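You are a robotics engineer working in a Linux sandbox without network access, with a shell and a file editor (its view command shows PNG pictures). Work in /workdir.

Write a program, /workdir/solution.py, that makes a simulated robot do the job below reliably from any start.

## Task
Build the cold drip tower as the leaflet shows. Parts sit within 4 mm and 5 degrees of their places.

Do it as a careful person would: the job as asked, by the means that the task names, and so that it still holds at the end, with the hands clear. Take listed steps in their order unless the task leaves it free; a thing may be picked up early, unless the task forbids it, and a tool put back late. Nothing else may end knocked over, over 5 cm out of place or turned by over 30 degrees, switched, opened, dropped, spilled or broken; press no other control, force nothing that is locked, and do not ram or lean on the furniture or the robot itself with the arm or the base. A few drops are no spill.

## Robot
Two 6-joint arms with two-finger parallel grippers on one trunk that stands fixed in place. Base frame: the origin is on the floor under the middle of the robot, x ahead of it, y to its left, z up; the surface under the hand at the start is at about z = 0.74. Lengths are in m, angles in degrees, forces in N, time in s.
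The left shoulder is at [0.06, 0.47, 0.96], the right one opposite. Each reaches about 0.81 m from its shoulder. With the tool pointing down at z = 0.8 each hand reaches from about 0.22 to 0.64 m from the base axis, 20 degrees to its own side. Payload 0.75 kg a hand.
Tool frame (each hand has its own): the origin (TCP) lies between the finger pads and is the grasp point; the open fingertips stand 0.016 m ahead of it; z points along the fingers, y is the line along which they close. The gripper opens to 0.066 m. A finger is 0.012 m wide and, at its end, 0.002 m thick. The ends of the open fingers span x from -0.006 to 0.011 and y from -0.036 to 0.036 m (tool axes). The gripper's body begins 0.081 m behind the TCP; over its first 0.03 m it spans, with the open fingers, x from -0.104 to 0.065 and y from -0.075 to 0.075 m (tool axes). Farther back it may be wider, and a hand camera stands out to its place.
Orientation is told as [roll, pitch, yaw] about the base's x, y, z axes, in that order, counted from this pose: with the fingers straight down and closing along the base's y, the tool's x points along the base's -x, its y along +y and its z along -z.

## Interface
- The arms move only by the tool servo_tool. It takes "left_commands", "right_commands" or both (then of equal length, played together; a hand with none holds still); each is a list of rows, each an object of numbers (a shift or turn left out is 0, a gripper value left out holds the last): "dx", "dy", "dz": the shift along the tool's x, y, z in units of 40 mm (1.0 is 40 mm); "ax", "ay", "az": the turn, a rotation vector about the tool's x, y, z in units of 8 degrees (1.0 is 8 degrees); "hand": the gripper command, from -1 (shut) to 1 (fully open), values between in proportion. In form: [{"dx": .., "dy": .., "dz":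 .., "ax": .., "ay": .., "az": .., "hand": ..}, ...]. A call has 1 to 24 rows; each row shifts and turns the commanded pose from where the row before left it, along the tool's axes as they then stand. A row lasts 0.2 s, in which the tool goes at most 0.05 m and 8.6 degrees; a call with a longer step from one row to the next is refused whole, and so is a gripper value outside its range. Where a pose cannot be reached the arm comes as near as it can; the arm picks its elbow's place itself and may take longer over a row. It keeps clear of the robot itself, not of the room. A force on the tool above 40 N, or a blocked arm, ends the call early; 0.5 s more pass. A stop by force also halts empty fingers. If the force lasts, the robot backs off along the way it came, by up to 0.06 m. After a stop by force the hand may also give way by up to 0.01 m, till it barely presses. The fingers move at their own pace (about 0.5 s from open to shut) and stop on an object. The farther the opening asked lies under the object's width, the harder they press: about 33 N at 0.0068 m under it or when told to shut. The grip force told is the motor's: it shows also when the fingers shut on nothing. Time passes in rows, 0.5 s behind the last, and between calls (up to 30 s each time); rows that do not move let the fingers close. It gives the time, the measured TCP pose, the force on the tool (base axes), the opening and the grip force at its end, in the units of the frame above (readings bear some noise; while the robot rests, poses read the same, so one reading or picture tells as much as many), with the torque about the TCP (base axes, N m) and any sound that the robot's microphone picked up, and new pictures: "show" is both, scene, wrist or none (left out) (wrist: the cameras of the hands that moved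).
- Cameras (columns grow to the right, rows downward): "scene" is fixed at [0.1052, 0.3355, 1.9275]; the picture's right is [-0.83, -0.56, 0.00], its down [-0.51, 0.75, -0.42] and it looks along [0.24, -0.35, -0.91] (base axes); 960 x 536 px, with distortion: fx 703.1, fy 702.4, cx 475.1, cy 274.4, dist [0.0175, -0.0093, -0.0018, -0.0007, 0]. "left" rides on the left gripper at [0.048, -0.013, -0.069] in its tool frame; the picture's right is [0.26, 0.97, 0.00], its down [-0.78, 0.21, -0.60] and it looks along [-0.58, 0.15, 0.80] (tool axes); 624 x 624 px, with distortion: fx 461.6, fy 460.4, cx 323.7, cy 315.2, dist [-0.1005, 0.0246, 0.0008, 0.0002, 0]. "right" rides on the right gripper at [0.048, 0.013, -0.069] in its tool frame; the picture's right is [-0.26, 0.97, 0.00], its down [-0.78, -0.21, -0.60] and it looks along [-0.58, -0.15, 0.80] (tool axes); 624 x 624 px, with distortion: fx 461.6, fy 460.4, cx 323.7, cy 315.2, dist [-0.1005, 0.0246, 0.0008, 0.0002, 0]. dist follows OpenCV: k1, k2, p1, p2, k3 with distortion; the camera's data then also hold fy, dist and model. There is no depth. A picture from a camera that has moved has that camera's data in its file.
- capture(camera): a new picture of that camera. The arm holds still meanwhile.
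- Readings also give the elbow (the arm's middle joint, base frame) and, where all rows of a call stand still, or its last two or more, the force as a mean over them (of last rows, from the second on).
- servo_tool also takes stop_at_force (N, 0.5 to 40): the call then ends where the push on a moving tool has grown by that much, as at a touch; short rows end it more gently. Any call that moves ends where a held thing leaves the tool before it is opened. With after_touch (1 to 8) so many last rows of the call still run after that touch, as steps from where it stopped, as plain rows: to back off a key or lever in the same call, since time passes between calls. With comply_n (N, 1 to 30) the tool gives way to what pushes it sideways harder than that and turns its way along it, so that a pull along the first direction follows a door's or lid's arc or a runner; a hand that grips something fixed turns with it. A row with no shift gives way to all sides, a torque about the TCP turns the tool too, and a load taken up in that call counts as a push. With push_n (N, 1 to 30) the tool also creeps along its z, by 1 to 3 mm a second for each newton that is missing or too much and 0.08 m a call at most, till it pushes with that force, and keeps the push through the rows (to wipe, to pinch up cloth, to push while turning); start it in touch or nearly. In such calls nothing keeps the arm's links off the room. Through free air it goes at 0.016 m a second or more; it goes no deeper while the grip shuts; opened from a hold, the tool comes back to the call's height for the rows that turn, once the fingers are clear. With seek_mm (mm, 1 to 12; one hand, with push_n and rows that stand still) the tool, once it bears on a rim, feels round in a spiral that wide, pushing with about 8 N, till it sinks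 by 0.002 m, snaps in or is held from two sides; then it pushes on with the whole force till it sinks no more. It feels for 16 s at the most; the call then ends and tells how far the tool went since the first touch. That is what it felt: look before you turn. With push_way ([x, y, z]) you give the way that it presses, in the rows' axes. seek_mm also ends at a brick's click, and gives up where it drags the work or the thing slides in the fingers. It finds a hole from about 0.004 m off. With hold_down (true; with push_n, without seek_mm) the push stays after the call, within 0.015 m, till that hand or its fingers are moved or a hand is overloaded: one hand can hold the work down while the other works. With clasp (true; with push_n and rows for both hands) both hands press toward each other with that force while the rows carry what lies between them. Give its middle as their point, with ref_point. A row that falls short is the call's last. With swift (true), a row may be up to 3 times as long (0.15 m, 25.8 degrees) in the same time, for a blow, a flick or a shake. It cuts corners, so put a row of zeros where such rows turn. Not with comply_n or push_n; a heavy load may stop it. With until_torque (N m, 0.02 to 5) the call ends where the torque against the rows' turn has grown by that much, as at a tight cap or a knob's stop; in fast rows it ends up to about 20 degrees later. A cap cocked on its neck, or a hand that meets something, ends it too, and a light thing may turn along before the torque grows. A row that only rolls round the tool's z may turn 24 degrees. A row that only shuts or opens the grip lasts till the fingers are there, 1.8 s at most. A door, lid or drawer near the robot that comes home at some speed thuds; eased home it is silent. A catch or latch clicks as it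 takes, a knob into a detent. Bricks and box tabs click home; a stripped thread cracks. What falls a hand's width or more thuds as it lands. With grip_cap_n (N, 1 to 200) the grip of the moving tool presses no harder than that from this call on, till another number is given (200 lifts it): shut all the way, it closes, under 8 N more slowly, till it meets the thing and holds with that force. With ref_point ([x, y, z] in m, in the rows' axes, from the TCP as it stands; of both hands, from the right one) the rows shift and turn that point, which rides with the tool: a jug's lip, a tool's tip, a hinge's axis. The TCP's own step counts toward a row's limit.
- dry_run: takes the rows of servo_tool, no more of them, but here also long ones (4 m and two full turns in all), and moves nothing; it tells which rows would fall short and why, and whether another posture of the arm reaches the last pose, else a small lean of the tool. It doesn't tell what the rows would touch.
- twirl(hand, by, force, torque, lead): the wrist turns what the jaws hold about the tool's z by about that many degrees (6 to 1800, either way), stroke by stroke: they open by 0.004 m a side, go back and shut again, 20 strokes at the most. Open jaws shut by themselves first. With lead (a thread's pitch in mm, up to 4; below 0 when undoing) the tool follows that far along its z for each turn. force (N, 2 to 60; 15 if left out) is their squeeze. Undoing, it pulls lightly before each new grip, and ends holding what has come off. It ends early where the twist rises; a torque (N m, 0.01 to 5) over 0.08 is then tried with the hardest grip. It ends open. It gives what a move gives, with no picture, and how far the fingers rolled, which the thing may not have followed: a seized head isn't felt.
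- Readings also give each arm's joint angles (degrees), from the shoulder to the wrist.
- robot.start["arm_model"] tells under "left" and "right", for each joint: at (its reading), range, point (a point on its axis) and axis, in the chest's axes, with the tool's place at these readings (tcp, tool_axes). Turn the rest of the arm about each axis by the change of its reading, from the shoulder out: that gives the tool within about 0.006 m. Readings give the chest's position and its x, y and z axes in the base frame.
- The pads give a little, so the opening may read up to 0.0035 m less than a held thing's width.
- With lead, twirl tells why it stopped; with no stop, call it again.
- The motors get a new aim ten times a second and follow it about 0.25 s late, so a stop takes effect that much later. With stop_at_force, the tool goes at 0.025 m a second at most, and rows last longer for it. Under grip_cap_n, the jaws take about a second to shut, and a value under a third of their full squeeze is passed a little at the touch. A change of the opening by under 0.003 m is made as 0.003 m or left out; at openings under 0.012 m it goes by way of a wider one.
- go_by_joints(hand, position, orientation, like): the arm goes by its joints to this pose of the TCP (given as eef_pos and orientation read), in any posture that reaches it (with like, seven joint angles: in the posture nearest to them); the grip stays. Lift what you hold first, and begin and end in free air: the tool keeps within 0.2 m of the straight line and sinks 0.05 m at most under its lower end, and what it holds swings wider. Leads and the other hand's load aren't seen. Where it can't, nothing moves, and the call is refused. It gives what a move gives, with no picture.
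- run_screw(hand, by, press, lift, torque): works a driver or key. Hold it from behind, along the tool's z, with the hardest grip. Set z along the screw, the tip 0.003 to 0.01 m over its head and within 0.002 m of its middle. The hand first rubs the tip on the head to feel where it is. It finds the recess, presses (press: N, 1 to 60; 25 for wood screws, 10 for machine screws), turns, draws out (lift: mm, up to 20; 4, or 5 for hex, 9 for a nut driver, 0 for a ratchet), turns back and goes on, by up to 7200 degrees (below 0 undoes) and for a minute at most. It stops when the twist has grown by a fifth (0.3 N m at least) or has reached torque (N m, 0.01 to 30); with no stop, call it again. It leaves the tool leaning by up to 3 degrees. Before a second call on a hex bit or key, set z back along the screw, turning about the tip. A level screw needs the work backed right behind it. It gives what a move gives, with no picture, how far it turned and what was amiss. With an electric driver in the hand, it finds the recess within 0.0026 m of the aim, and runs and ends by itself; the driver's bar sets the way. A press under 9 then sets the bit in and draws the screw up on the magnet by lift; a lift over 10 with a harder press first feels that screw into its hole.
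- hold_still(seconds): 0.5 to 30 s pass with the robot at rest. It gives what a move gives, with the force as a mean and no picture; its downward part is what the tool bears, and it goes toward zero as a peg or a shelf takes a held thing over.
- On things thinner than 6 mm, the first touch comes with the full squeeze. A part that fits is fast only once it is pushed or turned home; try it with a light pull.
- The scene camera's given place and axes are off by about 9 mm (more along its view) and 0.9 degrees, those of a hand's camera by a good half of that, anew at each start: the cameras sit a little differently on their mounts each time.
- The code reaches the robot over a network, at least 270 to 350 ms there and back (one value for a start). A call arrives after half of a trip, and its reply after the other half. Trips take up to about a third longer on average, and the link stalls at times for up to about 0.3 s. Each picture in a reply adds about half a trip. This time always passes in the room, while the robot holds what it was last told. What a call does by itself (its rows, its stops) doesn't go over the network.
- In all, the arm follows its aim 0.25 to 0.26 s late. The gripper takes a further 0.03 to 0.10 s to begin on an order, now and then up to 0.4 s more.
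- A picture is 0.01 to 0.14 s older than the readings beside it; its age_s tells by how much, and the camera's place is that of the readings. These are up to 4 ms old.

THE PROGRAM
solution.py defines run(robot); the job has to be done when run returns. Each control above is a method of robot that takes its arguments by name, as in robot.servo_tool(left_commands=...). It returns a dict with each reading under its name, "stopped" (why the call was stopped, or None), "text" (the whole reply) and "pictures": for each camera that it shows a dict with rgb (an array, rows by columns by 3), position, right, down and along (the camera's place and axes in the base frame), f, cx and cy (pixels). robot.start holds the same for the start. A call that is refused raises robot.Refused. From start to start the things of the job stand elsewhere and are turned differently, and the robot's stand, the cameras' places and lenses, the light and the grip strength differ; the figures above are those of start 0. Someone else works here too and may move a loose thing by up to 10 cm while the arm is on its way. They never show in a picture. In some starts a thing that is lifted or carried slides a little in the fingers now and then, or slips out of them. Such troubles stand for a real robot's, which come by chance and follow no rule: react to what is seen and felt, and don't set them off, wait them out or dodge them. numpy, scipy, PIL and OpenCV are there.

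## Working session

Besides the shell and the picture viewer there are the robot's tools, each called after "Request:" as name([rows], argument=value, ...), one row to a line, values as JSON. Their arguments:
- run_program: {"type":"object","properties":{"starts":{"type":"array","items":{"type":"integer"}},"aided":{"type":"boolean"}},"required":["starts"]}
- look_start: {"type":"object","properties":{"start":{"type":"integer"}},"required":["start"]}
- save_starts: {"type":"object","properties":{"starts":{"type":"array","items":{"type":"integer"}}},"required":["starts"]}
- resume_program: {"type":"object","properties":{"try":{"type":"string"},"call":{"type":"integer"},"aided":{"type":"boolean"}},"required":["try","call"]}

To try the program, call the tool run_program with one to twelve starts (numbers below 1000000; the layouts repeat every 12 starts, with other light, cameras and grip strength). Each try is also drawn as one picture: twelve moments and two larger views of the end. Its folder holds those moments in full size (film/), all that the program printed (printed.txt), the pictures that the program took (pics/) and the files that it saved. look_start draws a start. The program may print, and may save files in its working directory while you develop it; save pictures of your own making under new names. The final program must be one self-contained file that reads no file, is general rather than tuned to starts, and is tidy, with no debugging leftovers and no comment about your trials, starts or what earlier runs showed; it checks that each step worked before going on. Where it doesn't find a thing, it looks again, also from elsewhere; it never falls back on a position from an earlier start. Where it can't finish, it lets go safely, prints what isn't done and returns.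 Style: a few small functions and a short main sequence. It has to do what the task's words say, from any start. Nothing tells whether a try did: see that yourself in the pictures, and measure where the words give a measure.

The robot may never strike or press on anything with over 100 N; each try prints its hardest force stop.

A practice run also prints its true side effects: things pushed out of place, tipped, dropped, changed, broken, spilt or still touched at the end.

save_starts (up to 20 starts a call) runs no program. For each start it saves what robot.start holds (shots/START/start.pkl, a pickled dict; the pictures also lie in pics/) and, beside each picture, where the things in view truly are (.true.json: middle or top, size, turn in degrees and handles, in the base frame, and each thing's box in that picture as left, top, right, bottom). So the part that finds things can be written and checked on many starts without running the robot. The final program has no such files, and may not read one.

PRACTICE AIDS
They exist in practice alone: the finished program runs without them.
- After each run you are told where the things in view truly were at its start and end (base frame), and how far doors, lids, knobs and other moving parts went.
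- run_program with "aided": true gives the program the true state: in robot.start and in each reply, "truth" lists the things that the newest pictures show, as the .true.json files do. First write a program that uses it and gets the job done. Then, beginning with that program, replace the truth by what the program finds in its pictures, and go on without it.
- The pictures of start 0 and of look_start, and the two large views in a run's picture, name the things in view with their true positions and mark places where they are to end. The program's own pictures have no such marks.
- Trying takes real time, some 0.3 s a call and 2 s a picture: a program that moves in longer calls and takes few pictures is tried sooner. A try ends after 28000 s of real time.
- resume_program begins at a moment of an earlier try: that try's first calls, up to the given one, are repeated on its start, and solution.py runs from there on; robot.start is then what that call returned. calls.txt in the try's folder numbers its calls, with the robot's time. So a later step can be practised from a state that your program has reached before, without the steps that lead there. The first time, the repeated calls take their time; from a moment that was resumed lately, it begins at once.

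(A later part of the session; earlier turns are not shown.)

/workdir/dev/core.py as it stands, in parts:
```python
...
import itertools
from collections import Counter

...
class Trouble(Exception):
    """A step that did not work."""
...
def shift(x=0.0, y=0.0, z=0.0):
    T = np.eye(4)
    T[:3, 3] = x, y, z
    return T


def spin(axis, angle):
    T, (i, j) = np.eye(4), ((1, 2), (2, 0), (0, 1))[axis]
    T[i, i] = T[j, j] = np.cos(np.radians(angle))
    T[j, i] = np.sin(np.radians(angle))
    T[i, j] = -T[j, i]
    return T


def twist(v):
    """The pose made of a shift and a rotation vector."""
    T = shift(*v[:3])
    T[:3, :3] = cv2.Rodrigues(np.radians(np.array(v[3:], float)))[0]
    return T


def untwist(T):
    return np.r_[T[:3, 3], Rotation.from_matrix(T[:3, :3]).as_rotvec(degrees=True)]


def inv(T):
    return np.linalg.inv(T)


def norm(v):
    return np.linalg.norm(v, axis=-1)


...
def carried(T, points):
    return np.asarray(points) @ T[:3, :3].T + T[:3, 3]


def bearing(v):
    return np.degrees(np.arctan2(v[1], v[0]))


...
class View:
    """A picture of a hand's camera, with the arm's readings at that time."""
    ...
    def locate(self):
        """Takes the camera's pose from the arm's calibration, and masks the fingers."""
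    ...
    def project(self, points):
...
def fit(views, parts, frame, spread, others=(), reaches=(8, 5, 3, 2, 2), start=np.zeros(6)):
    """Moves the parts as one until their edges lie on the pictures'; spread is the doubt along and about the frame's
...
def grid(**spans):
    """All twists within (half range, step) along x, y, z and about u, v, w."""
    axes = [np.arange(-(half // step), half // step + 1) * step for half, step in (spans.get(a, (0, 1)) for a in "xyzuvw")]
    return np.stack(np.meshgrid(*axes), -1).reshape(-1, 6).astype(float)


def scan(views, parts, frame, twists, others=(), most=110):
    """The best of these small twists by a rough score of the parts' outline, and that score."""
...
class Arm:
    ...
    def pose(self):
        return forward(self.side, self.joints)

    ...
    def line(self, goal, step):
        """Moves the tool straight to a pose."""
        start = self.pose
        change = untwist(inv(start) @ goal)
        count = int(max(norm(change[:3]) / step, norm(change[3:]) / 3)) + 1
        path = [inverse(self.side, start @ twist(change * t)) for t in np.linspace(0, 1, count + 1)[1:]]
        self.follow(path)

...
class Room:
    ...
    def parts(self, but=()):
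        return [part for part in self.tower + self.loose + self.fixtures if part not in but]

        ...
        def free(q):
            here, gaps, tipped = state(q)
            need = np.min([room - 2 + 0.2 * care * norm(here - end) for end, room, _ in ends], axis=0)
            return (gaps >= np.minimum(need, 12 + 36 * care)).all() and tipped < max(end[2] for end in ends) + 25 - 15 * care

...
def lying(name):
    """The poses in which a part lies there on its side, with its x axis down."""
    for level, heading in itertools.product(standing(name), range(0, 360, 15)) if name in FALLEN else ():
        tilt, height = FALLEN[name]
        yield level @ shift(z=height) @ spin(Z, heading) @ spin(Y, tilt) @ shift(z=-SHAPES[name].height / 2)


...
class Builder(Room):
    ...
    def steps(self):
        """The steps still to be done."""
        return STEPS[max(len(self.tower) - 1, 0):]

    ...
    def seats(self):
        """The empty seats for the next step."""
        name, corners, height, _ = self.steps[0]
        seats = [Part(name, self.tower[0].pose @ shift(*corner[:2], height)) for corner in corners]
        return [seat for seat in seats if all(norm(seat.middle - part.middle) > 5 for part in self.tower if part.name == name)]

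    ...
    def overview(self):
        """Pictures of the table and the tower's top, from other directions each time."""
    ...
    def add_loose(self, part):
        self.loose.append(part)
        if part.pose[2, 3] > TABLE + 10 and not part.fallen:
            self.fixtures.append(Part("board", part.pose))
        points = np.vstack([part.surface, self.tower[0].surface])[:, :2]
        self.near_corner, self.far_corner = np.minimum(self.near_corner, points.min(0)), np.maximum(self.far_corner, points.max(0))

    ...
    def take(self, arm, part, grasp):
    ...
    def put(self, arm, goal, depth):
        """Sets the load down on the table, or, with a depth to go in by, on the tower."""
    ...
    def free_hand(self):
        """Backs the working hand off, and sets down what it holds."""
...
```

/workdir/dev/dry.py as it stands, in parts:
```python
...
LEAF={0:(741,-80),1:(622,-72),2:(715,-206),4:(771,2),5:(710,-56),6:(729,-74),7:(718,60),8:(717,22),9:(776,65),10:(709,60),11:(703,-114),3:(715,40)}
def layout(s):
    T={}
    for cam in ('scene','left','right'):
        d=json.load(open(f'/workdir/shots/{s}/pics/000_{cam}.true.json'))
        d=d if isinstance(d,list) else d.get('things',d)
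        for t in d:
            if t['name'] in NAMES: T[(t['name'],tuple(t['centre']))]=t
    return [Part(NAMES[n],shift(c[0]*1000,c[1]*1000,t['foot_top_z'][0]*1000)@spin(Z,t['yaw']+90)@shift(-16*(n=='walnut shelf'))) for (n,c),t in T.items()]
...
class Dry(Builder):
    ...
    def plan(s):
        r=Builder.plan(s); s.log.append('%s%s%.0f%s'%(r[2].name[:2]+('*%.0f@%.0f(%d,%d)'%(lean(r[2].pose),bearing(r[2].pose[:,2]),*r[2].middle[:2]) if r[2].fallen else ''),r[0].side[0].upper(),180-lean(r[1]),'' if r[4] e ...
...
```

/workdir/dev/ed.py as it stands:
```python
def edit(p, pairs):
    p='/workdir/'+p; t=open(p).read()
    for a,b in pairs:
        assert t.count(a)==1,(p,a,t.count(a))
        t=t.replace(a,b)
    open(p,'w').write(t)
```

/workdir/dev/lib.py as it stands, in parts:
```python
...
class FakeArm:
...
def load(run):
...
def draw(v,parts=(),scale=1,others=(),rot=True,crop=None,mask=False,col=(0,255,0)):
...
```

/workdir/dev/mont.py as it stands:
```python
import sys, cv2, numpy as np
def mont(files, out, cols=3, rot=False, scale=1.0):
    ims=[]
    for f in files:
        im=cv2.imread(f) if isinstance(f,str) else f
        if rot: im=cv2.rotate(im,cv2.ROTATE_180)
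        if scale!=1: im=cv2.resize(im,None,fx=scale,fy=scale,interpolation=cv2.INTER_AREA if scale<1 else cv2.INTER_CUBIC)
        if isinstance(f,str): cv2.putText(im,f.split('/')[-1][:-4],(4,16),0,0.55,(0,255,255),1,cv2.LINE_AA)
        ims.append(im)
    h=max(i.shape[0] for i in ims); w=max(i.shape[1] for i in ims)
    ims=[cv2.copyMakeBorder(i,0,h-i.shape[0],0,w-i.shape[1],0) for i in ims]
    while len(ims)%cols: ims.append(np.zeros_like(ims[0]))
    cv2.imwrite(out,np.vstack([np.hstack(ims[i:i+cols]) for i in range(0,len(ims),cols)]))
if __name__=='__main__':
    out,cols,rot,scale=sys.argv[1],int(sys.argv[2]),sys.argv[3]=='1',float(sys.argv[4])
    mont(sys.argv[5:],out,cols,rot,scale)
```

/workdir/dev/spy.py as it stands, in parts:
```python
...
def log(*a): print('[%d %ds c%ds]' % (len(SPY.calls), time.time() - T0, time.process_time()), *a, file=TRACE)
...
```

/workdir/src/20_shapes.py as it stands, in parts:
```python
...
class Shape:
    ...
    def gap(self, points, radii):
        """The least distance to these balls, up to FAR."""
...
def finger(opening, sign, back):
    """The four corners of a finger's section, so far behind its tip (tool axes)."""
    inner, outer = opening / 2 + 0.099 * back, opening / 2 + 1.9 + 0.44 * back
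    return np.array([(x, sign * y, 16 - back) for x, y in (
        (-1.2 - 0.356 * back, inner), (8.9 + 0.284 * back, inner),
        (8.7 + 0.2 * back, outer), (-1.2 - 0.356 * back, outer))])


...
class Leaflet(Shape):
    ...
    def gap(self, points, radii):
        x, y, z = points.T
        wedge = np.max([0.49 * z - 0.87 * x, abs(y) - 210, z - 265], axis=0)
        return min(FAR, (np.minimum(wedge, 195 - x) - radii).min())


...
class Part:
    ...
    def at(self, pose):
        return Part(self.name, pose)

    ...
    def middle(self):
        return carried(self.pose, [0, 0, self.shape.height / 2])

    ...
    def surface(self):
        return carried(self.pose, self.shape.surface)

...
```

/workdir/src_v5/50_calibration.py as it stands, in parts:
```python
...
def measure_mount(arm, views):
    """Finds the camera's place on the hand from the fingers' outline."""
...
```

View /workdir/v/a.png

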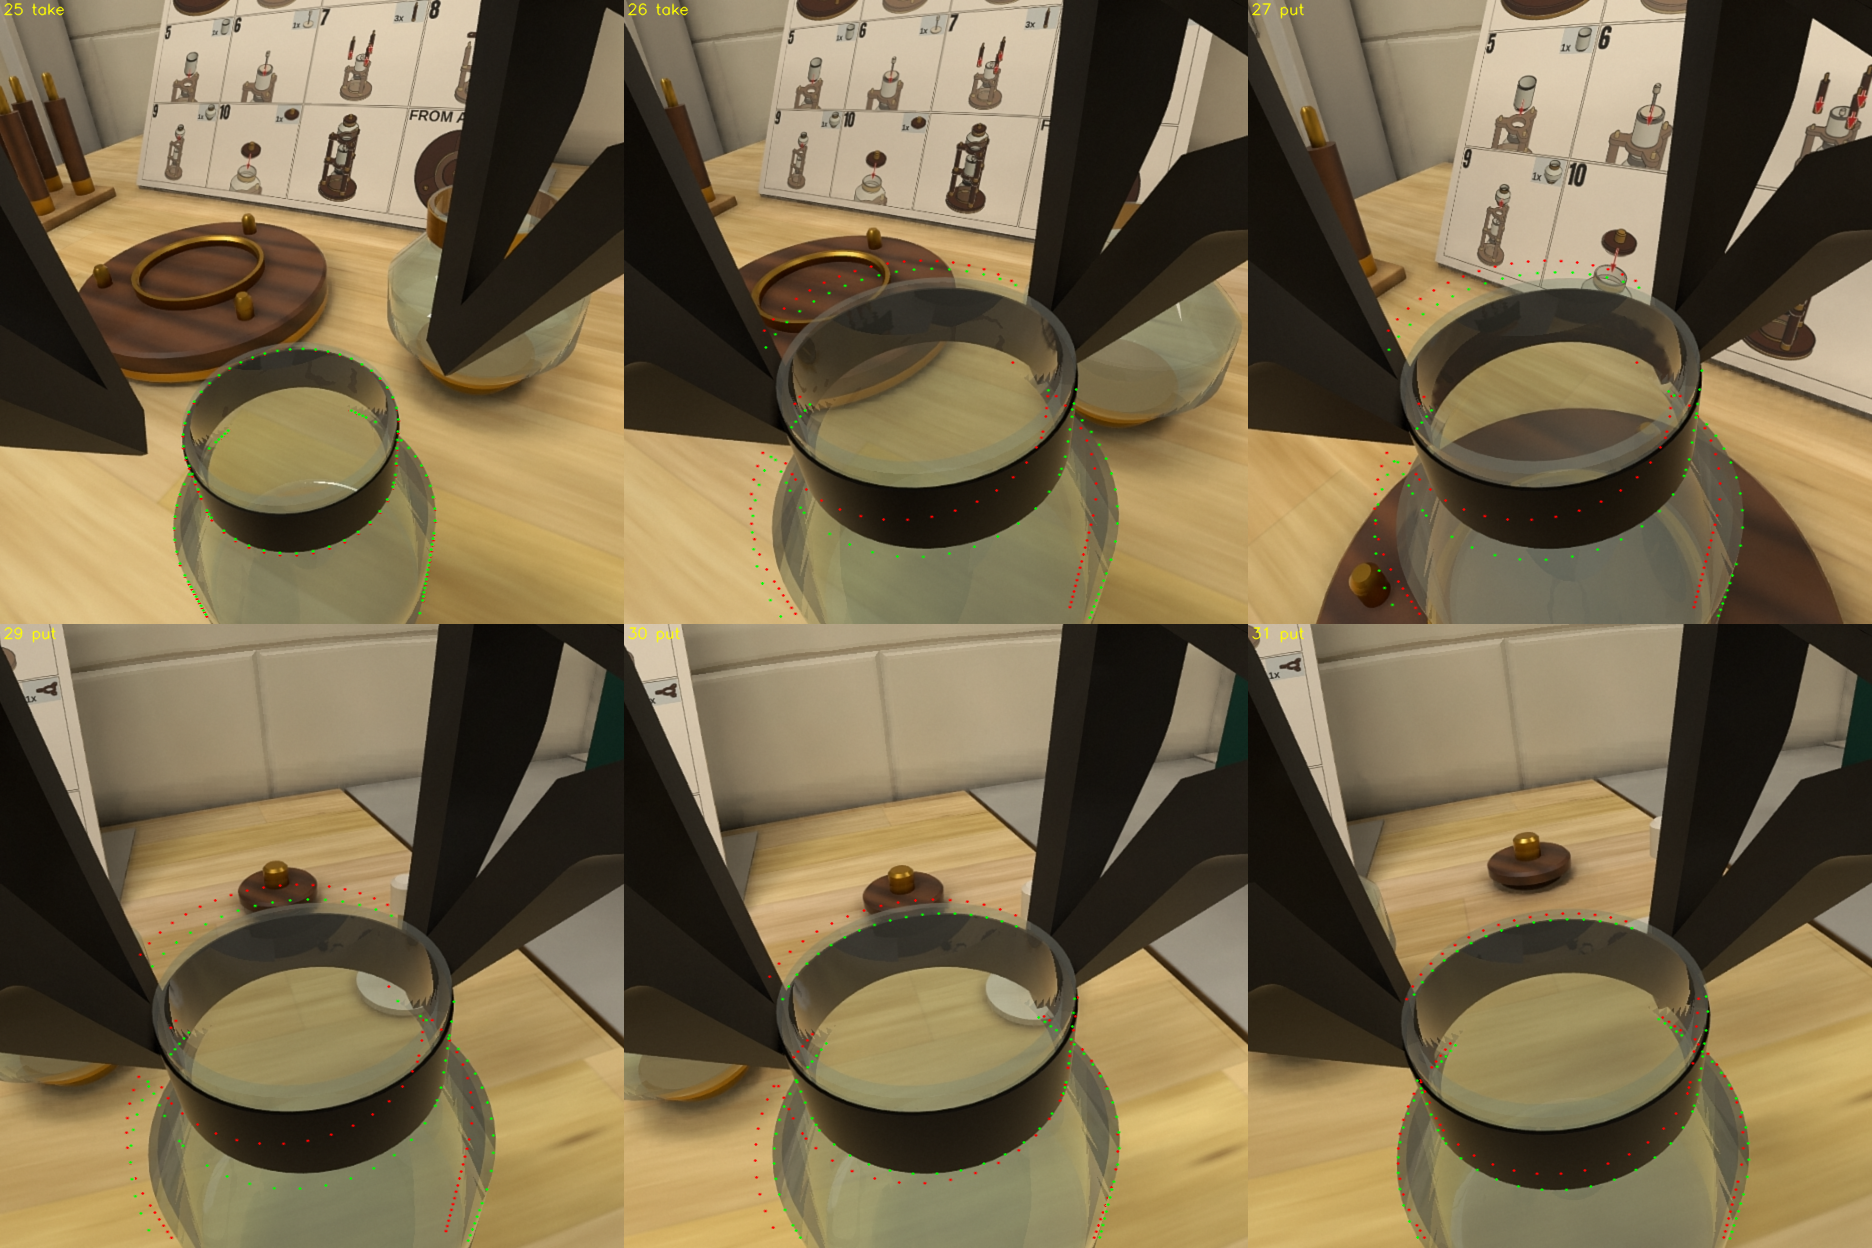

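```bash
cd /workdir/dev; grep CAL ../runs/021_start52/trace.txt | cut -c1-250; for s in 019_start41 021_start53 021_start54 021_start60 018_start40; do grep CAL ../runs/$s/trace.txt | tail -1| cut -c1-250; done; cat > /tmp/a.py <<'E'
import sys; sys.path.insert(0,'/workdir/dev')
from lib import *
arms,V,calls=load('021_start52')
ims=[]
for i in (24,25,31):
    v=V[i]; im=draw(v,rot=False).copy()
    for sign in (-1,1):
        C=np.vstack([finger(v.opening,sign,b) for b in (0,30)]); P=v.project(carried(v.hand,C))
        for k in range(4):
            for a,b in ((k,(k+1)%4),(k,k+4)): cv2.line(im,tuple((P[a]*16).astype(int).tolist()),tuple((P[b]*16).astype(int).tolist()),(0,255,0),1,cv2.LINE_AA,4)
    ims.append(np.ascontiguousarray(im[::-1,::-1])); print(i,v.opening)
print(untwist(inv(arms['right'].drawn_mount)@arms['right'].mount))
mont(ims,'/workdir/v/a.png',3)
E
python3 /tmp/a.py
```

```text
[49 113s c18s] CAL 12 13 [(array([ 0.8, -0.2, -0.1, -2. ,  0.7,  0.5]), array([ 45.1,   6.7, -71.5])), (array([-0.4, -0.2,  0.4,  2.5,  1.1, -0.9]), array([ 47.5,  -6.3, -61.6]))]
[49 163s c26s] CAL 12 13 [(array([ 0.8, -0.2, -0.1, -2. ,  0.7,  0.5]), array([ 45.1,   6.7, -71.5])), (array([-0.4, -0.2,  0.3,  2.5,  1.1, -0.9]), array([ 47.5,  -6.3, -61.6]))]
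[49 194s c32s] CAL 12 12 [(array([ 0.9, -0.4, -0.2, -2.1,  0.7,  0.4]), array([ 45. ,   6.3, -69.4])), (array([-0.3, -0.1,  0.3,  2.5,  1.1, -0.9]), array([ 47.5,  -6.3, -61.6]))]
[46 137s c26s] CAL 13 13 [(array([-0.7,  0.2, -0.3, -0.1,  1.2,  2.3]), array([ 52.1,  14.2, -69.7])), (array([-0.5,  0.1,  0.1, -0.3, -3. ,  2.4]), array([ 50.2, -14.9, -71.4]))]
[48 198s c27s] CAL 13 13 [(array([-0.6,  0.2, -0.4, -0.1,  1.2,  2.2]), array([ 45.1,  13.7, -72.8])), (array([-0.5, -0.1,  0.4, -0.2, -3.1,  2.3]), array([ 49.4, -14.7, -71.2]))]
[48 187s c28s] CAL 12 12 [(array([ 1.4,  0.2, -0.4, -1. , -2.3, -2.2]), array([ 45.7,  14. , -77.6])), (array([ 0.6, -0.4,  0.3,  0.9,  1.4, -3.4]), array([ 43.7,  -9.2, -73.5]))]
[48 215s c32s] CAL 13 13 [(array([ 1.9,  0.4, -0.3, -4.8, -1.5,  3.1]), array([ 47.5,  14.1, -76.2])), (array([ 0.8, -0.4,  0. , -1.5,  0.1,  2.2]), array([ 52.1, -15.8, -64.1]))]
[45 99s c27s] CAL 13 13 [(array([ 0.8,  0.2, -0. , -1.9,  0.9, -0.6]), array([ 54.6,  19.4, -75.6])), (array([-0.8, -0.2,  0.3,  2.4,  1.1, -0.9]), array([ 55.9, -16.2, -79. ]))]
24 66.0
25 66.0
31 49.3
[-5.2   3.26  3.23  0.3   0.84 -0.19]
```

View /workdir/v/a.png

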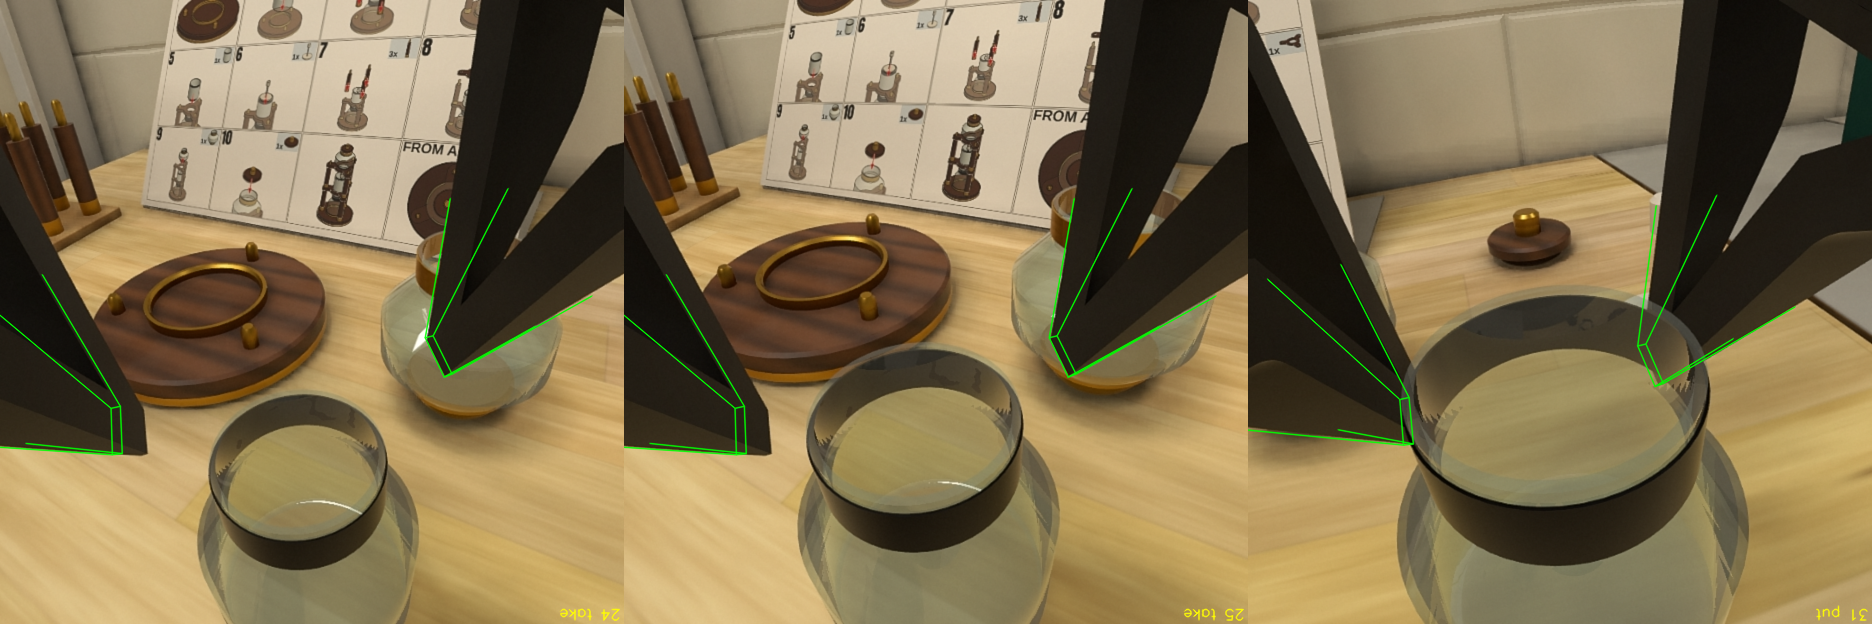

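```bash
cd /workdir/dev; cat > mk_mount.py <<'E'
import pickle,glob
out=[]
for f in sorted(glob.glob('/workdir/runs/01[5-9]*/log.pkl')+glob.glob('/workdir/runs/02*/log.pkl')):
    V=pickle.load(open(f,'rb'))[0]
    if not V or not isinstance(V[0],dict): continue
    for side in ('right','left'):
        out.append((f.split('/')[-2],side,[dict(d,truth=None) for d in V[:8] if d['side']==side]))
pickle.dump(out,open('/workdir/v/mount.pkl','wb')); print(len(out))
E
python3 mk_mount.py; cat > mnt.py <<'E'
from lib import *
import time
D=pickle.load(open('/workdir/v/mount.pkl','rb'))
def views_of(ds):
    arm=FakeArm(ds[0]['side'],ds[0]['cal']); out=[]
    for d in ds:
        arm.reading,arm.opening=d['reading'],d['opening']; p=dict(d['pic']); p['rgb']=cv2.imdecode(p['rgb'],1); v=View(arm,p); v.rgb=p['rgb']; out.append(v)
    return arm,out
def old(arm,views):
    fingers, tool = [Part("fingers", np.eye(4))], np.eye(4)
    for view in views:
        view.camera, view.free[3:-3, 3:-3] = arm.drawn_mount, 1
    start, _ = scan(views, fingers, tool, grid(x=(14, 0.8), y=(14, 0.8), z=(14, 2)))
    move, match, _ = fit(views, fingers, tool, [6, 6, 6, 0.3, 0.3, 0.3], reaches=(12, 8, 5, 3, 2, 2), start=start)
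    return move,match
def new(arm,views):
    tool, found = np.eye(4), []
    for view in views:
        view.camera, view.free[3:-3, 3:-3] = arm.drawn_mount, 1
    for depth in range(-18, 19, 3):
        fingers = [Part("fingers", shift(*depth*arm.drawn_mount[:3,2]))]
        start, _ = scan(views, fingers, arm.drawn_mount, grid(x=(14, 0.5), y=(14, 0.5)))
        start = untwist(arm.drawn_mount@twist(start)@inv(arm.drawn_mount)@fingers[0].pose)
        move, match, _ = fit(views, [Part("fingers",tool)], tool, [6, 6, 6, 0.3, 0.3, 0.3], reaches=(8, 5, 3, 2, 2), start=start)
        found.append((match,move))
    global ALL; ALL=[round(f[0],2) for f in found]
    return max(found,key=first)[::-1]
if __name__=='__main__':
  for run,side,ds in D[int(sys.argv[1])::2]:
    if not ds: continue
    arm,V=views_of(ds); a=old(arm,V); t=time.time(); b=new(arm,V); t=time.time()-t
    d=norm((inv(a[0])@arm.drawn_mount)[:3,3]-(inv(b[0])@arm.drawn_mount)[:3,3])
    print(run[-7:],side[0],'old %.2f new %.2f diff %.1f'%(a[1],b[1],d),(inv(arm.drawn_mount)@b[0]@arm.drawn_mount)[:3,3].round(0),'good starts',sum(m>b[1]-.05 for m in ALL),'%.1fs'%t,flush=True)
E
OMP_NUM_THREADS=1 python3 mnt.py 0 > /tmp/m0.txt & OMP_NUM_THREADS=1 python3 mnt.py 1 > /tmp/m1.txt; wait; cat /tmp/m[01].txt | sort -k4 -n | head -14; echo; cat /tmp/m[01].txt | sort -k8 -n -r | head -6;  cat /tmp/m[01].txt | sort -k6 -n | head -4; cat /tmp/m[01].txt | awk '{print $(NF-1)}' | sort -n | uniq -c | tr '\n' ';'
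```

```text
72
start52 r old 0.80 new 0.95 diff 10.0 [ 1. -4.  4.] good starts 2 1.8s
start32 r old 0.87 new 0.87 diff 0.0 [-4.  1.  9.] good starts 3 1.5s
start56 r old 0.88 new 0.88 diff 0.0 [ -2.   3. -11.] good starts 2 1.6s
start31 r old 0.89 new 0.89 diff 0.0 [-3.  2.  3.] good starts 4 1.8s
start44 r old 0.89 new 0.89 diff 0.0 [ 3. -2.  4.] good starts 3 1.3s
start43 r old 0.90 new 0.90 diff 0.0 [-1.  4.  0.] good starts 3 1.4s
start55 r old 0.90 new 0.90 diff 0.0 [1. 6. 8.] good starts 4 1.8s
start63 r old 0.91 new 0.91 diff 0.0 [-2. -0. -9.] good starts 2 1.1s
start50 r old 0.92 new 0.92 diff 0.0 [  2.  -6. -10.] good starts 3 1.2s
start51 r old 0.92 new 0.92 diff 0.0 [-3. -3. -1.] good starts 3 1.2s
start34 r old 0.93 new 0.93 diff 0.0 [-5.  1.  7.] good starts 2 1.6s
start22 r old 0.94 new 0.94 diff 0.0 [ 2.  4. -0.] good starts 3 1.2s
start28 r old 0.94 new 0.94 diff 0.0 [-0. -1. -2.] good starts 4 1.2s
start33 r old 0.94 new 0.94 diff 0.0 [-3. -1. -3.] good starts 3 1.6s

start52 r old 0.80 new 0.95 diff 10.0 [ 1. -4.  4.] good starts 2 1.8s
start63 r old 0.91 new 0.91 diff 0.0 [-2. -0. -9.] good starts 2 1.1s
start63 l old 0.96 new 0.96 diff 0.0 [ 1.  2. 16.] good starts 2 1.1s
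start62 r old 0.98 new 0.99 diff 0.0 [ 2.  0. -7.] good starts 2 1.1s
start62 l old 0.99 new 0.99 diff 0.0 [-4. -1.  8.] good starts 4 1.1s
start61 r old 0.98 new 0.98 diff 0.0 [-6. -1.  3.] good starts 3 1.2s
start32 r old 0.87 new 0.87 diff 0.0 [-4.  1.  9.] good starts 3 1.5s
start56 r old 0.88 new 0.88 diff 0.0 [ -2.   3. -11.] good starts 2 1.6s
start31 r old 0.89 new 0.89 diff 0.0 [-3.  2.  3.] good starts 4 1.8s
start44 r old 0.89 new 0.89 diff 0.0 [ 3. -2.  4.] good starts 3 1.3s
     16 2;     45 3;     11 4;
```

```bash
cd /workdir; python3 - <<'E'
import sys; sys.path.insert(0,'dev'); from ed import edit
edit('src/50_calibration.py',[('''    fingers, tool = [Part("fingers", np.eye(4))], np.eye(4)
    for view in views:
        view.camera, view.free[3:-3, 3:-3] = arm.drawn_mount, 1
    start, _ = scan(views, fingers, tool, grid(x=(14, 0.8), y=(14, 0.8), z=(14, 2)))
    move, match, _ = fit(views, fingers, tool, [6, 6, 6, 0.3, 0.3, 0.3], reaches=(12, 8, 5, 3, 2, 2), start=start)
    arm.mount = arm.rough_mount = inv(move) @ arm.drawn_mount
    for view in views:
        view.locate()
    if match < 0.5:
''','''    camera, fits = arm.drawn_mount, []
    for view in views:
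        view.camera, view.free[3:-3, 3:-3] = camera, 1
    for depth in range(-26, 27, 2):
        fingers = Part("fingers", shift(*depth * camera[:3, 2]))
        start, _ = scan(views, [fingers], camera, grid(x=(16, 0.5), y=(16, 0.5)))
        move, match, _ = fit(views, [fingers], camera, [6, 6, 6, 0.3, 0.3, 0.3], start=start)
        fits.append((match, inv(move @ fingers.pose) @ camera))
    match, arm.rough_mount = max(fits, key=first)
    arm.mount = arm.rough_mount
    for view in views:
        view.locate()
    if match < 0.6:
''')])
E
python3 dev/build.py dev/spy.py; cd dev; cat > /tmp/a.py <<'E'
import sys; sys.path.insert(0,'/workdir/dev')
from mnt import *
R=[]
for run,side,ds in D[int(sys.argv[1])::2]:
    arm,V=views_of(ds); a=old(arm,V); measure_mount(arm,V); A=inv(a[0])@arm.drawn_mount
    e=untwist(arm.mount@inv(A)); R.append(e)
    if norm(e[:3])>0.5: print(run,side,e)
print(np.median(abs(np.array(R)),0))
E
OMP_NUM_THREADS=1 python3 /tmp/a.py 0 & OMP_NUM_THREADS=1 python3 /tmp/a.py 1; wait; cd ..; grep -v "measure_load\|close look" runs/021_start52/trace.txt | sed -n 14,75p | cut -c1-170 | grep -v "lowered False" | head -40
```

```text
[0. 0. 0. 0. 0. 0.]
021_start52 right [ 2.49  3.53 -8.2   0.45  0.18  1.42]
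[0. 0. 0. 0. 0. 0.]
[99 588s c92s]   sits 6 [-2.2  1.9  0.7  0.3 -0.2  0.3]
[103 592s c92s]   view 32 measure_part carafe [-1.   1.6 -0.3  0.2  0.   0. ] match 0.71 n 102
[135 665s c103s] FOUND lying missing [] base [524. -24. 740.]; leaflet [675.  10. 740.]; pillar [624. 248. 752.]; pillar [564. 299. 752.]; pillar [558. 354. 752.]; pillar
[135 666s c104s] PLAN right tilt 20 carafe [ 416. -296.  740.] hd -0 -> carafe [524. -24. 762.] hd 51 final
[137 670s c105s]   view 46 measure_part carafe [-0.4  0.1  0.1  0.2  0.  -0. ] match 0.65 n 113
[139 673s c105s]   view 47 measure_part carafe [ 0.1  0.1 -0.9  0.1  0.3  0. ] match 0.76 n 112
[141 675s c105s]     grip 50.7 force 32.7
[148 692s c107s] TROUBLE the carafe is not to be seen in the hand
[148 692s c107s] FREE HAND
[196 769s c115s] TROUBLE the carafe does not go into its place
[196 769s c115s] FREE HAND
[233 848s c125s] TROUBLE the carafe does not go into its place
[233 848s c125s] FREE HAND
[265 908s c133s] TROUBLE the carafe does not go into its place
[265 908s c133s] FREE HAND
[274 922s c135s]   lowered True [ 0.4  1.6  3.8  0.2 -0.1  0.2] F [-3.7, -1.2, 11.9]
[275 925s c136s]   sits 6 [ 0.7  1.5  3.9  0.2 -0.2  0.1]
[279 930s c137s]   view 74 measure_part carafe [-8.8 -8.1 -2.5  0.1 -0.   0. ] match 0.44 n 86
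[314 984s c146s] FOUND lying missing [] base [524. -24. 740.]; leaflet [675.  10. 740.]; pillar [624. 248. 752.]; pillar [564. 299. 752.]; pillar [558. 354. 752.]; pillar
[314 987s c147s] PLAN right tilt 30 carafe [ 408. -266.  737.] hd -15 -> carafe [524. -24. 762.] hd 51 final
[316 991s c148s]   view 89 measure_part carafe [-0.6 -2.1 -0.3  0.5 -0.2  0. ] match 0.61 n 104
[318 994s c148s]   view 90 measure_part carafe [-0.6  0.3  0.4  0.5  0.  -0. ] match 0.73 n 100
[323 997s c148s]     grip 50.3 force 31.9
[327 1006s c149s] !! servo_tool stopped in row 7 (right hand): the held thing left the tool; the commanded pose is now the measured one ['stopped in row 7 (right hand): t
[327 1006s c149s] TROUBLE the carafe has slipped in the right hand
[327 1006s c149s] FREE HAND
[356 1053s c155s] AT SEAT 1 ['carafe', 'filter', 'flask', 'lid']
[372 1115s c168s] FOUND standing missing ['carafe'] base [524. -24. 740.]; leaflet [675.  10. 740.]; pillar [624. 248. 752.]; pillar [564. 299. 752.]; pillar [558. 354. 7
[376 1240s c242s] FOUND lying missing [] base [524. -24. 740.]; leaflet [675.  10. 740.]; pillar [624. 248. 752.]; pillar [564. 299. 752.]; pillar [558. 354. 752.]; pilla
[376 1241s c242s] TROUBLE the carafe is out of reach
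[376 1241s c242s] FREE HAND
[378 1243s c242s] END
```

```bash
cd /workdir; grep -n "" runs/021_start60/trace.txt | grep -A16 "PLAN right tilt 20 chamber" | cut -c1-330; cd dev; python3 - <<'E'
import sys; sys.path.insert(0,'/workdir/dev')
from lib import *
arms,V,calls=load('021_start60')
for i in range(310,326):
    n,kw,r=calls[i]; print(i,n,len(kw.get('right_commands',[])),r.get('right_eef_pos'),r.get('right_orientation'),r.get('right_opening'),r.get('right_force'))
ids=[v.number for v in V if v.side=='right' and v.number>80][:6]; print(ids)
mont([draw(V[i]) for i in ids],'/workdir/v/a.png',3)
E
```

```text
173:[306 930s c139s] PLAN right tilt 20 chamber [ 682. -410.  740.] hd -0 -> chamber [ 542. -123.  862.] hd 34 final
174:[310 935s c140s]   view 81 measure_part chamber [ 0.  -1.3 -1.2  0.1  0.1  0. ] match 0.73 n 126
175:[312 938s c140s]   view 82 measure_part chamber [ 0.1 -0.   0.1 -0.  -0.  -0. ] match 0.72 n 128
176:[316 940s c140s]     grip 56.7 force 24.3
177:[319 944s c140s]   view 83 measure_load chamber [-0.1  0.2  0.4  0.3 -0.1 -0.1] match 0.69 n 103
178:[319 944s c140s]   view 83 measure_load chamber [-0.1  0.2  0.5  0.3 -0.2 -0.1] match 0.70 n 104
179:[320 947s c141s] !! servo_tool stopped in row 4 (right hand): the held thing left the tool; the commanded pose is now the measured one ['stopped in row 4 (right hand): the held thing left the tool; the commanded pose is now the measured one']
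180:[320 947s c141s] TROUBLE the chamber has slipped in the right hand
181:[320 947s c141s] FREE HAND
182:[349 989s c146s] AT SEAT 6 ['chamber']
183:[349 994s c150s] FOUND standing missing ['chamber'] base [ 542. -123.  740.]; leaflet [650. -80. 740.]; shelf [402. 224. 740.]; pillar [587.  99. 752.]; pillar [586. 211. 752.]; lid [ 510. -438.  740.]; filter [ 461. -286.  740.]; flask [ 579. -274.  740.]; pillar [587. 155. 752.]
184:[354 1169s c234s]   close look chamber [ 696. -447.  769.] LYING 90 -74 0.69 1
185:[354 1169s c234s] FOUND lying missing [] base [ 542. -123.  740.]; leaflet [650. -80. 740.]; shelf [402. 224. 740.]; pillar [587.  99. 752.]; pillar [586. 211. 752.]; lid [ 510. -438.  740.]; filter [ 461. -286.  740.]; flask [ 579. -274.  740.]; pillar [587. 155. 752.]; chamber [ 696. -447.  769.] LYING 90 -74
186:[354 1170s c234s] TROUBLE the chamber is out of reach
187:[354 1170s c234s] FREE HAND
188:[382 1206s c236s] FOUND lying missing [] base [ 542. -123.  740.]; leaflet [650. -80. 740.]; shelf [402. 224. 740.]; pillar [587.  99. 752.]; pillar [586. 211. 752.]; lid [ 510. -438.  740.]; filter [ 461. -286.  740.]; flask [ 579. -274.  740.]; pillar [587. 155. 752.]; chamber [ 696. -447.  769.] LYING 90 -74
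189:[382 1206s c237s] TROUBLE the chamber is out of reach
310 servo_tool 5 [0.6666, -0.4182, 0.8435] [3.5, -18.4, -1.6] 0.066 [-13.2, -0.8, 1.4]
311 capture 0 None None None None
312 servo_tool 7 [0.6807, -0.4162, 0.8076] [3.5, -18.4, -1.3] 0.066 [-15.2, -1.2, 2.8]
313 servo_tool 1 [0.6802, -0.4172, 0.8071] [3.5, -18.2, -1.3] 0.066 [3.5, 0.0, -1.5]
314 servo_tool 1 [0.6805, -0.4188, 0.8063] [3.6, -18.3, -1.7] 0.066 [19.8, 1.4, -4.2]
315 servo_tool 1 [0.6803, -0.4192, 0.8065] [3.7, -18.3, -2.0] 0.0567 [12.2, 0.5, 0.1]
316 servo_tool 5 [0.6798, -0.4191, 0.8201] [3.8, -17.8, -2.0] 0.0567 [1.6, 0.9, -6.9]
317 servo_tool 4 [0.6804, -0.419, 0.8422] [3.8, -18.4, -1.8] 0.0567 [9.8, 0.9, -4.3]
318 capture 0 None None None None
319 servo_tool 4 [0.6846, -0.4114, 0.9177] [2.5, -22.1, 0.3] 0.0 [10.6, 0.8, 0.9]
320 servo_tool 20 [0.2787, -0.3554, 1.0738] [4.8, 13.8, -8.3] 0.0 [6.7, 1.3, 2.3]
321 servo_tool 1 [0.2766, -0.3549, 1.0742] [4.7, 14.1, -8.3] 0.066 [3.5, 2.4, 1.2]
322 capture 0 None None None None
323 servo_tool 9 [0.4653, -0.3359, 1.0553] [3.7, 2.5, -15.8] 0.066 [-9.6, -2.1, -4.5]
324 capture 0 None None None None
325 servo_tool 8 [0.4566, -0.1733, 1.0528] [4.3, 0.7, 35.6] 0.066 [-13.7, -8.9, -6.2]Traceback (most recent call last):
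  File "<stdin>", line 6, in <module>
AttributeError: 'View' object has no attribute 'side'
```

View /workdir/v/a.png

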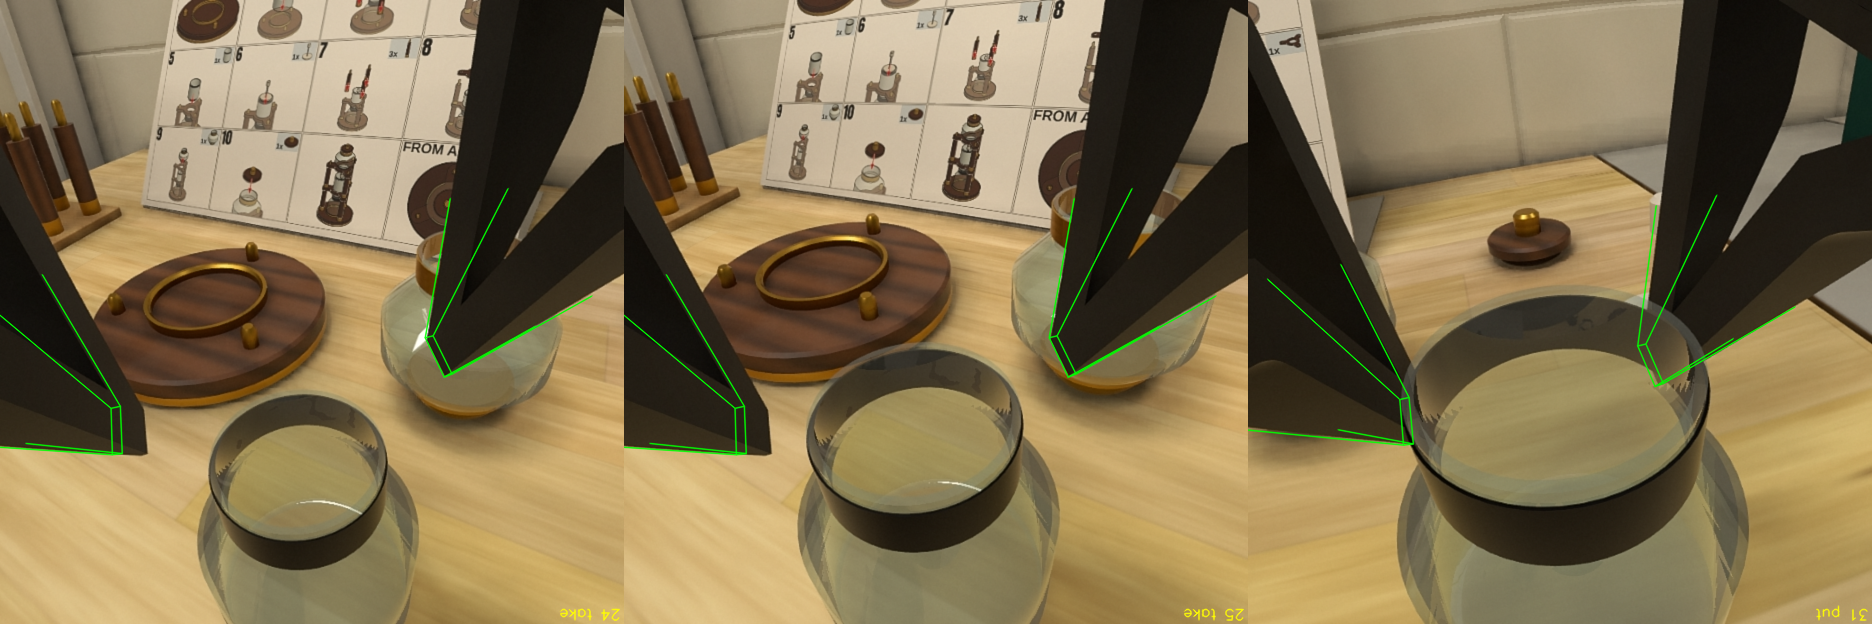

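```bash
cd /workdir/dev; cat inject.py; cat > dry3.py <<'E'
"""dry3.py first last: one fallen part near its way to the tower"""
import dry
from dry import *
ok=collections=__import__('collections').Counter()
for s in range(int(sys.argv[1]),int(sys.argv[2]),int(sys.argv[3]) if len(sys.argv)>3 else 1):
    rng=np.random.default_rng(s); B=dry.B=Dry(None); B.log=[]; B.lean=B.top=0; P=layout(s%12); t0=time.time()
    B.fixtures=[Part('leaflet',shift(LEAF[s%12][0]-96,LEAF[s%12][1],740))]
    B.tower=[p for p in P if p.name=='base']
    for p in P:
        if p.name!='base': B.add_loose(p)
    k=[0,2,5,6,8,11][(s//12)%6]
    for _ in range(k):
        seat=B.seats()[0]; B.tower.append(seat); B.loose.remove(min([p for p in B.loose if p.name==seat.name],key=lambda p:p.pose[0,3]))
    name=B.steps[0][0]; p=next(p for p in B.loose if p.name==name); L=list(lying(name))[-24:]
    for _ in range(500):
        t=rng.uniform(0,.6)**2/.6; c=p.pose[:2,3]*(1-t)+t*B.tower[0].pose[:2,3]
        q=p.at(shift(*(c+spin(Z,rng.uniform(0,360))[:2,0]*rng.uniform(20,130)))@L[rng.integers(len(L))])
        if min(o.gap(q.surface) for o in B.parts([p]))>4 and q.surface[:,0].min()>200: break
    B.loose.remove(p); B.add_loose(q); n=len(B.steps)
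    head='%d %s (%d,%d) @%d'%(s,name,*q.middle[:2],bearing(q.pose[:,2]))
    while len(B.steps)==n and B.setbacks<2:
        try:
            if B.setbacks: B.free_hand(); B.overview()
            for _ in range(4):
                a,g,p,goal,d=B.plan(); B.take(a,p,g); B.put(a,goal,d)
                if d: break
            else: raise Trouble('no nearer')
        except Trouble as e:
            B.log.append('!!'+str(e)); B.setbacks+=1
    print('OK  ' if len(B.steps)<n else 'FAIL',head,'%.0fs'%(time.time()-t0),' '.join(B.log),flush=True)
E
OMP_NUM_THREADS=1 timeout 570 python3 dry3.py 0 144 2 > /tmp/e0.txt 2>&1 & OMP_NUM_THREADS=1 timeout 570 python3 dry3.py 1 144 2 > /tmp/e1.txt 2>&1; wait; cat /tmp/e[01].txt | awk '{print $3,$1}' | sort | uniq -c | tr '\n' ';'; grep -h FAIL /tmp/e[01].txt | cut -c1-60 | head -12
```

```text
LAY = [("carafe", 90), ("chamber", 90), ("filter", 105.6), ("flask", 90), ("pillar", 90)]
_survey = Builder.survey
def survey(self, views):
    _survey(self, views)
    if not LAY: return
    laid = []
    while LAY:
        name, tl = LAY.pop(0)
        parts = [p for p in self.loose if p.name == name]
        best = (np.inf,)
        rest = [T for T in lying(name) if abs(lean(T) - tl) < 1]
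        spots = self.spots("flask", SIDES[name == "pillar":][:1])[:3]
        for grasp, c in list(grasps(Part(name, rest[0])))[3:6]:
            for arm in self.arms:
                a = min(((*self.reach(arm, p, grasp, approach_opening(name), RISE), p) for p in parts), key=first)
                if a[0] == np.inf: continue
                for spot in spots:
                    for T in rest[::2]:
                        g = Part(name, shift(*spot.pose[:2, 3]) @ T)
                        if min(o.gap(g.surface) for o in self.parts()) < 25: continue
                        b = self.reach(arm, g, grasp, approach_opening(name), 50)[0] + self.dice.uniform(0, 25)
                        if a[0] + b + c < best[0]: best = (a[0] + b + c, arm, grasp, a, g)
        if best[0] == np.inf: log('INJECT cannot', name); continue
        _, arm, grasp, a, g = best
        a[2].pose = a[1].pose
        log('INJECT', where(g))
        self.take(arm, a[2], grasp)
        tool = g.pose @ inv(arm.load.pose)
        self.travel(arm, inverse(arm.side, shift(z=50) @ tool))
        arm.line(shift(z=4) @ tool, 4)
        arm.load = None
        arm.grip(approach_opening(name))
        arm.line(shift(z=80) @ tool, 6)
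        self.loose.append(g); laid.append(g)
    self.loose = [p for p in self.loose if p not in laid]
    raise Trouble("injected")
Builder.survey = survey
      6 carafe FAIL;     18 carafe OK;      9 chamber FAIL;     15 chamber OK;     14 filter FAIL;     10 filter OK;      3 flask FAIL;     21 flask OK;     31 pillar FAIL;     17 pillar OK;FAIL 10 carafe (392,-74) @45 2s !!the carafe is out of reach
FAIL 16 pillar (636,106) @59 1s !!the pillar is out of reach
FAIL 18 pillar (376,23) @14 1s !!the pillar is out of reach 
FAIL 22 pillar (461,230) @135 2s !!the pillar is out of reac
FAIL 24 chamber (672,-520) @90 1s !!the chamber is out of re
FAIL 30 chamber (355,-284) @-135 1s !!the chamber is out of 
FAIL 32 chamber (247,-334) @90 1s !!the chamber is out of re
FAIL 42 filter (364,-220) @29 2s !!the filter is out of reac
FAIL 46 filter (269,-187) @-105 2s !!the filter is out of re
FAIL 48 pillar (525,1) @29 1s !!the pillar is out of reach !
FAIL 50 pillar (611,231) @-59 1s !!the pillar is out of reac
FAIL 52 pillar (533,188) @-75 1s !!the pillar is out of reac
```

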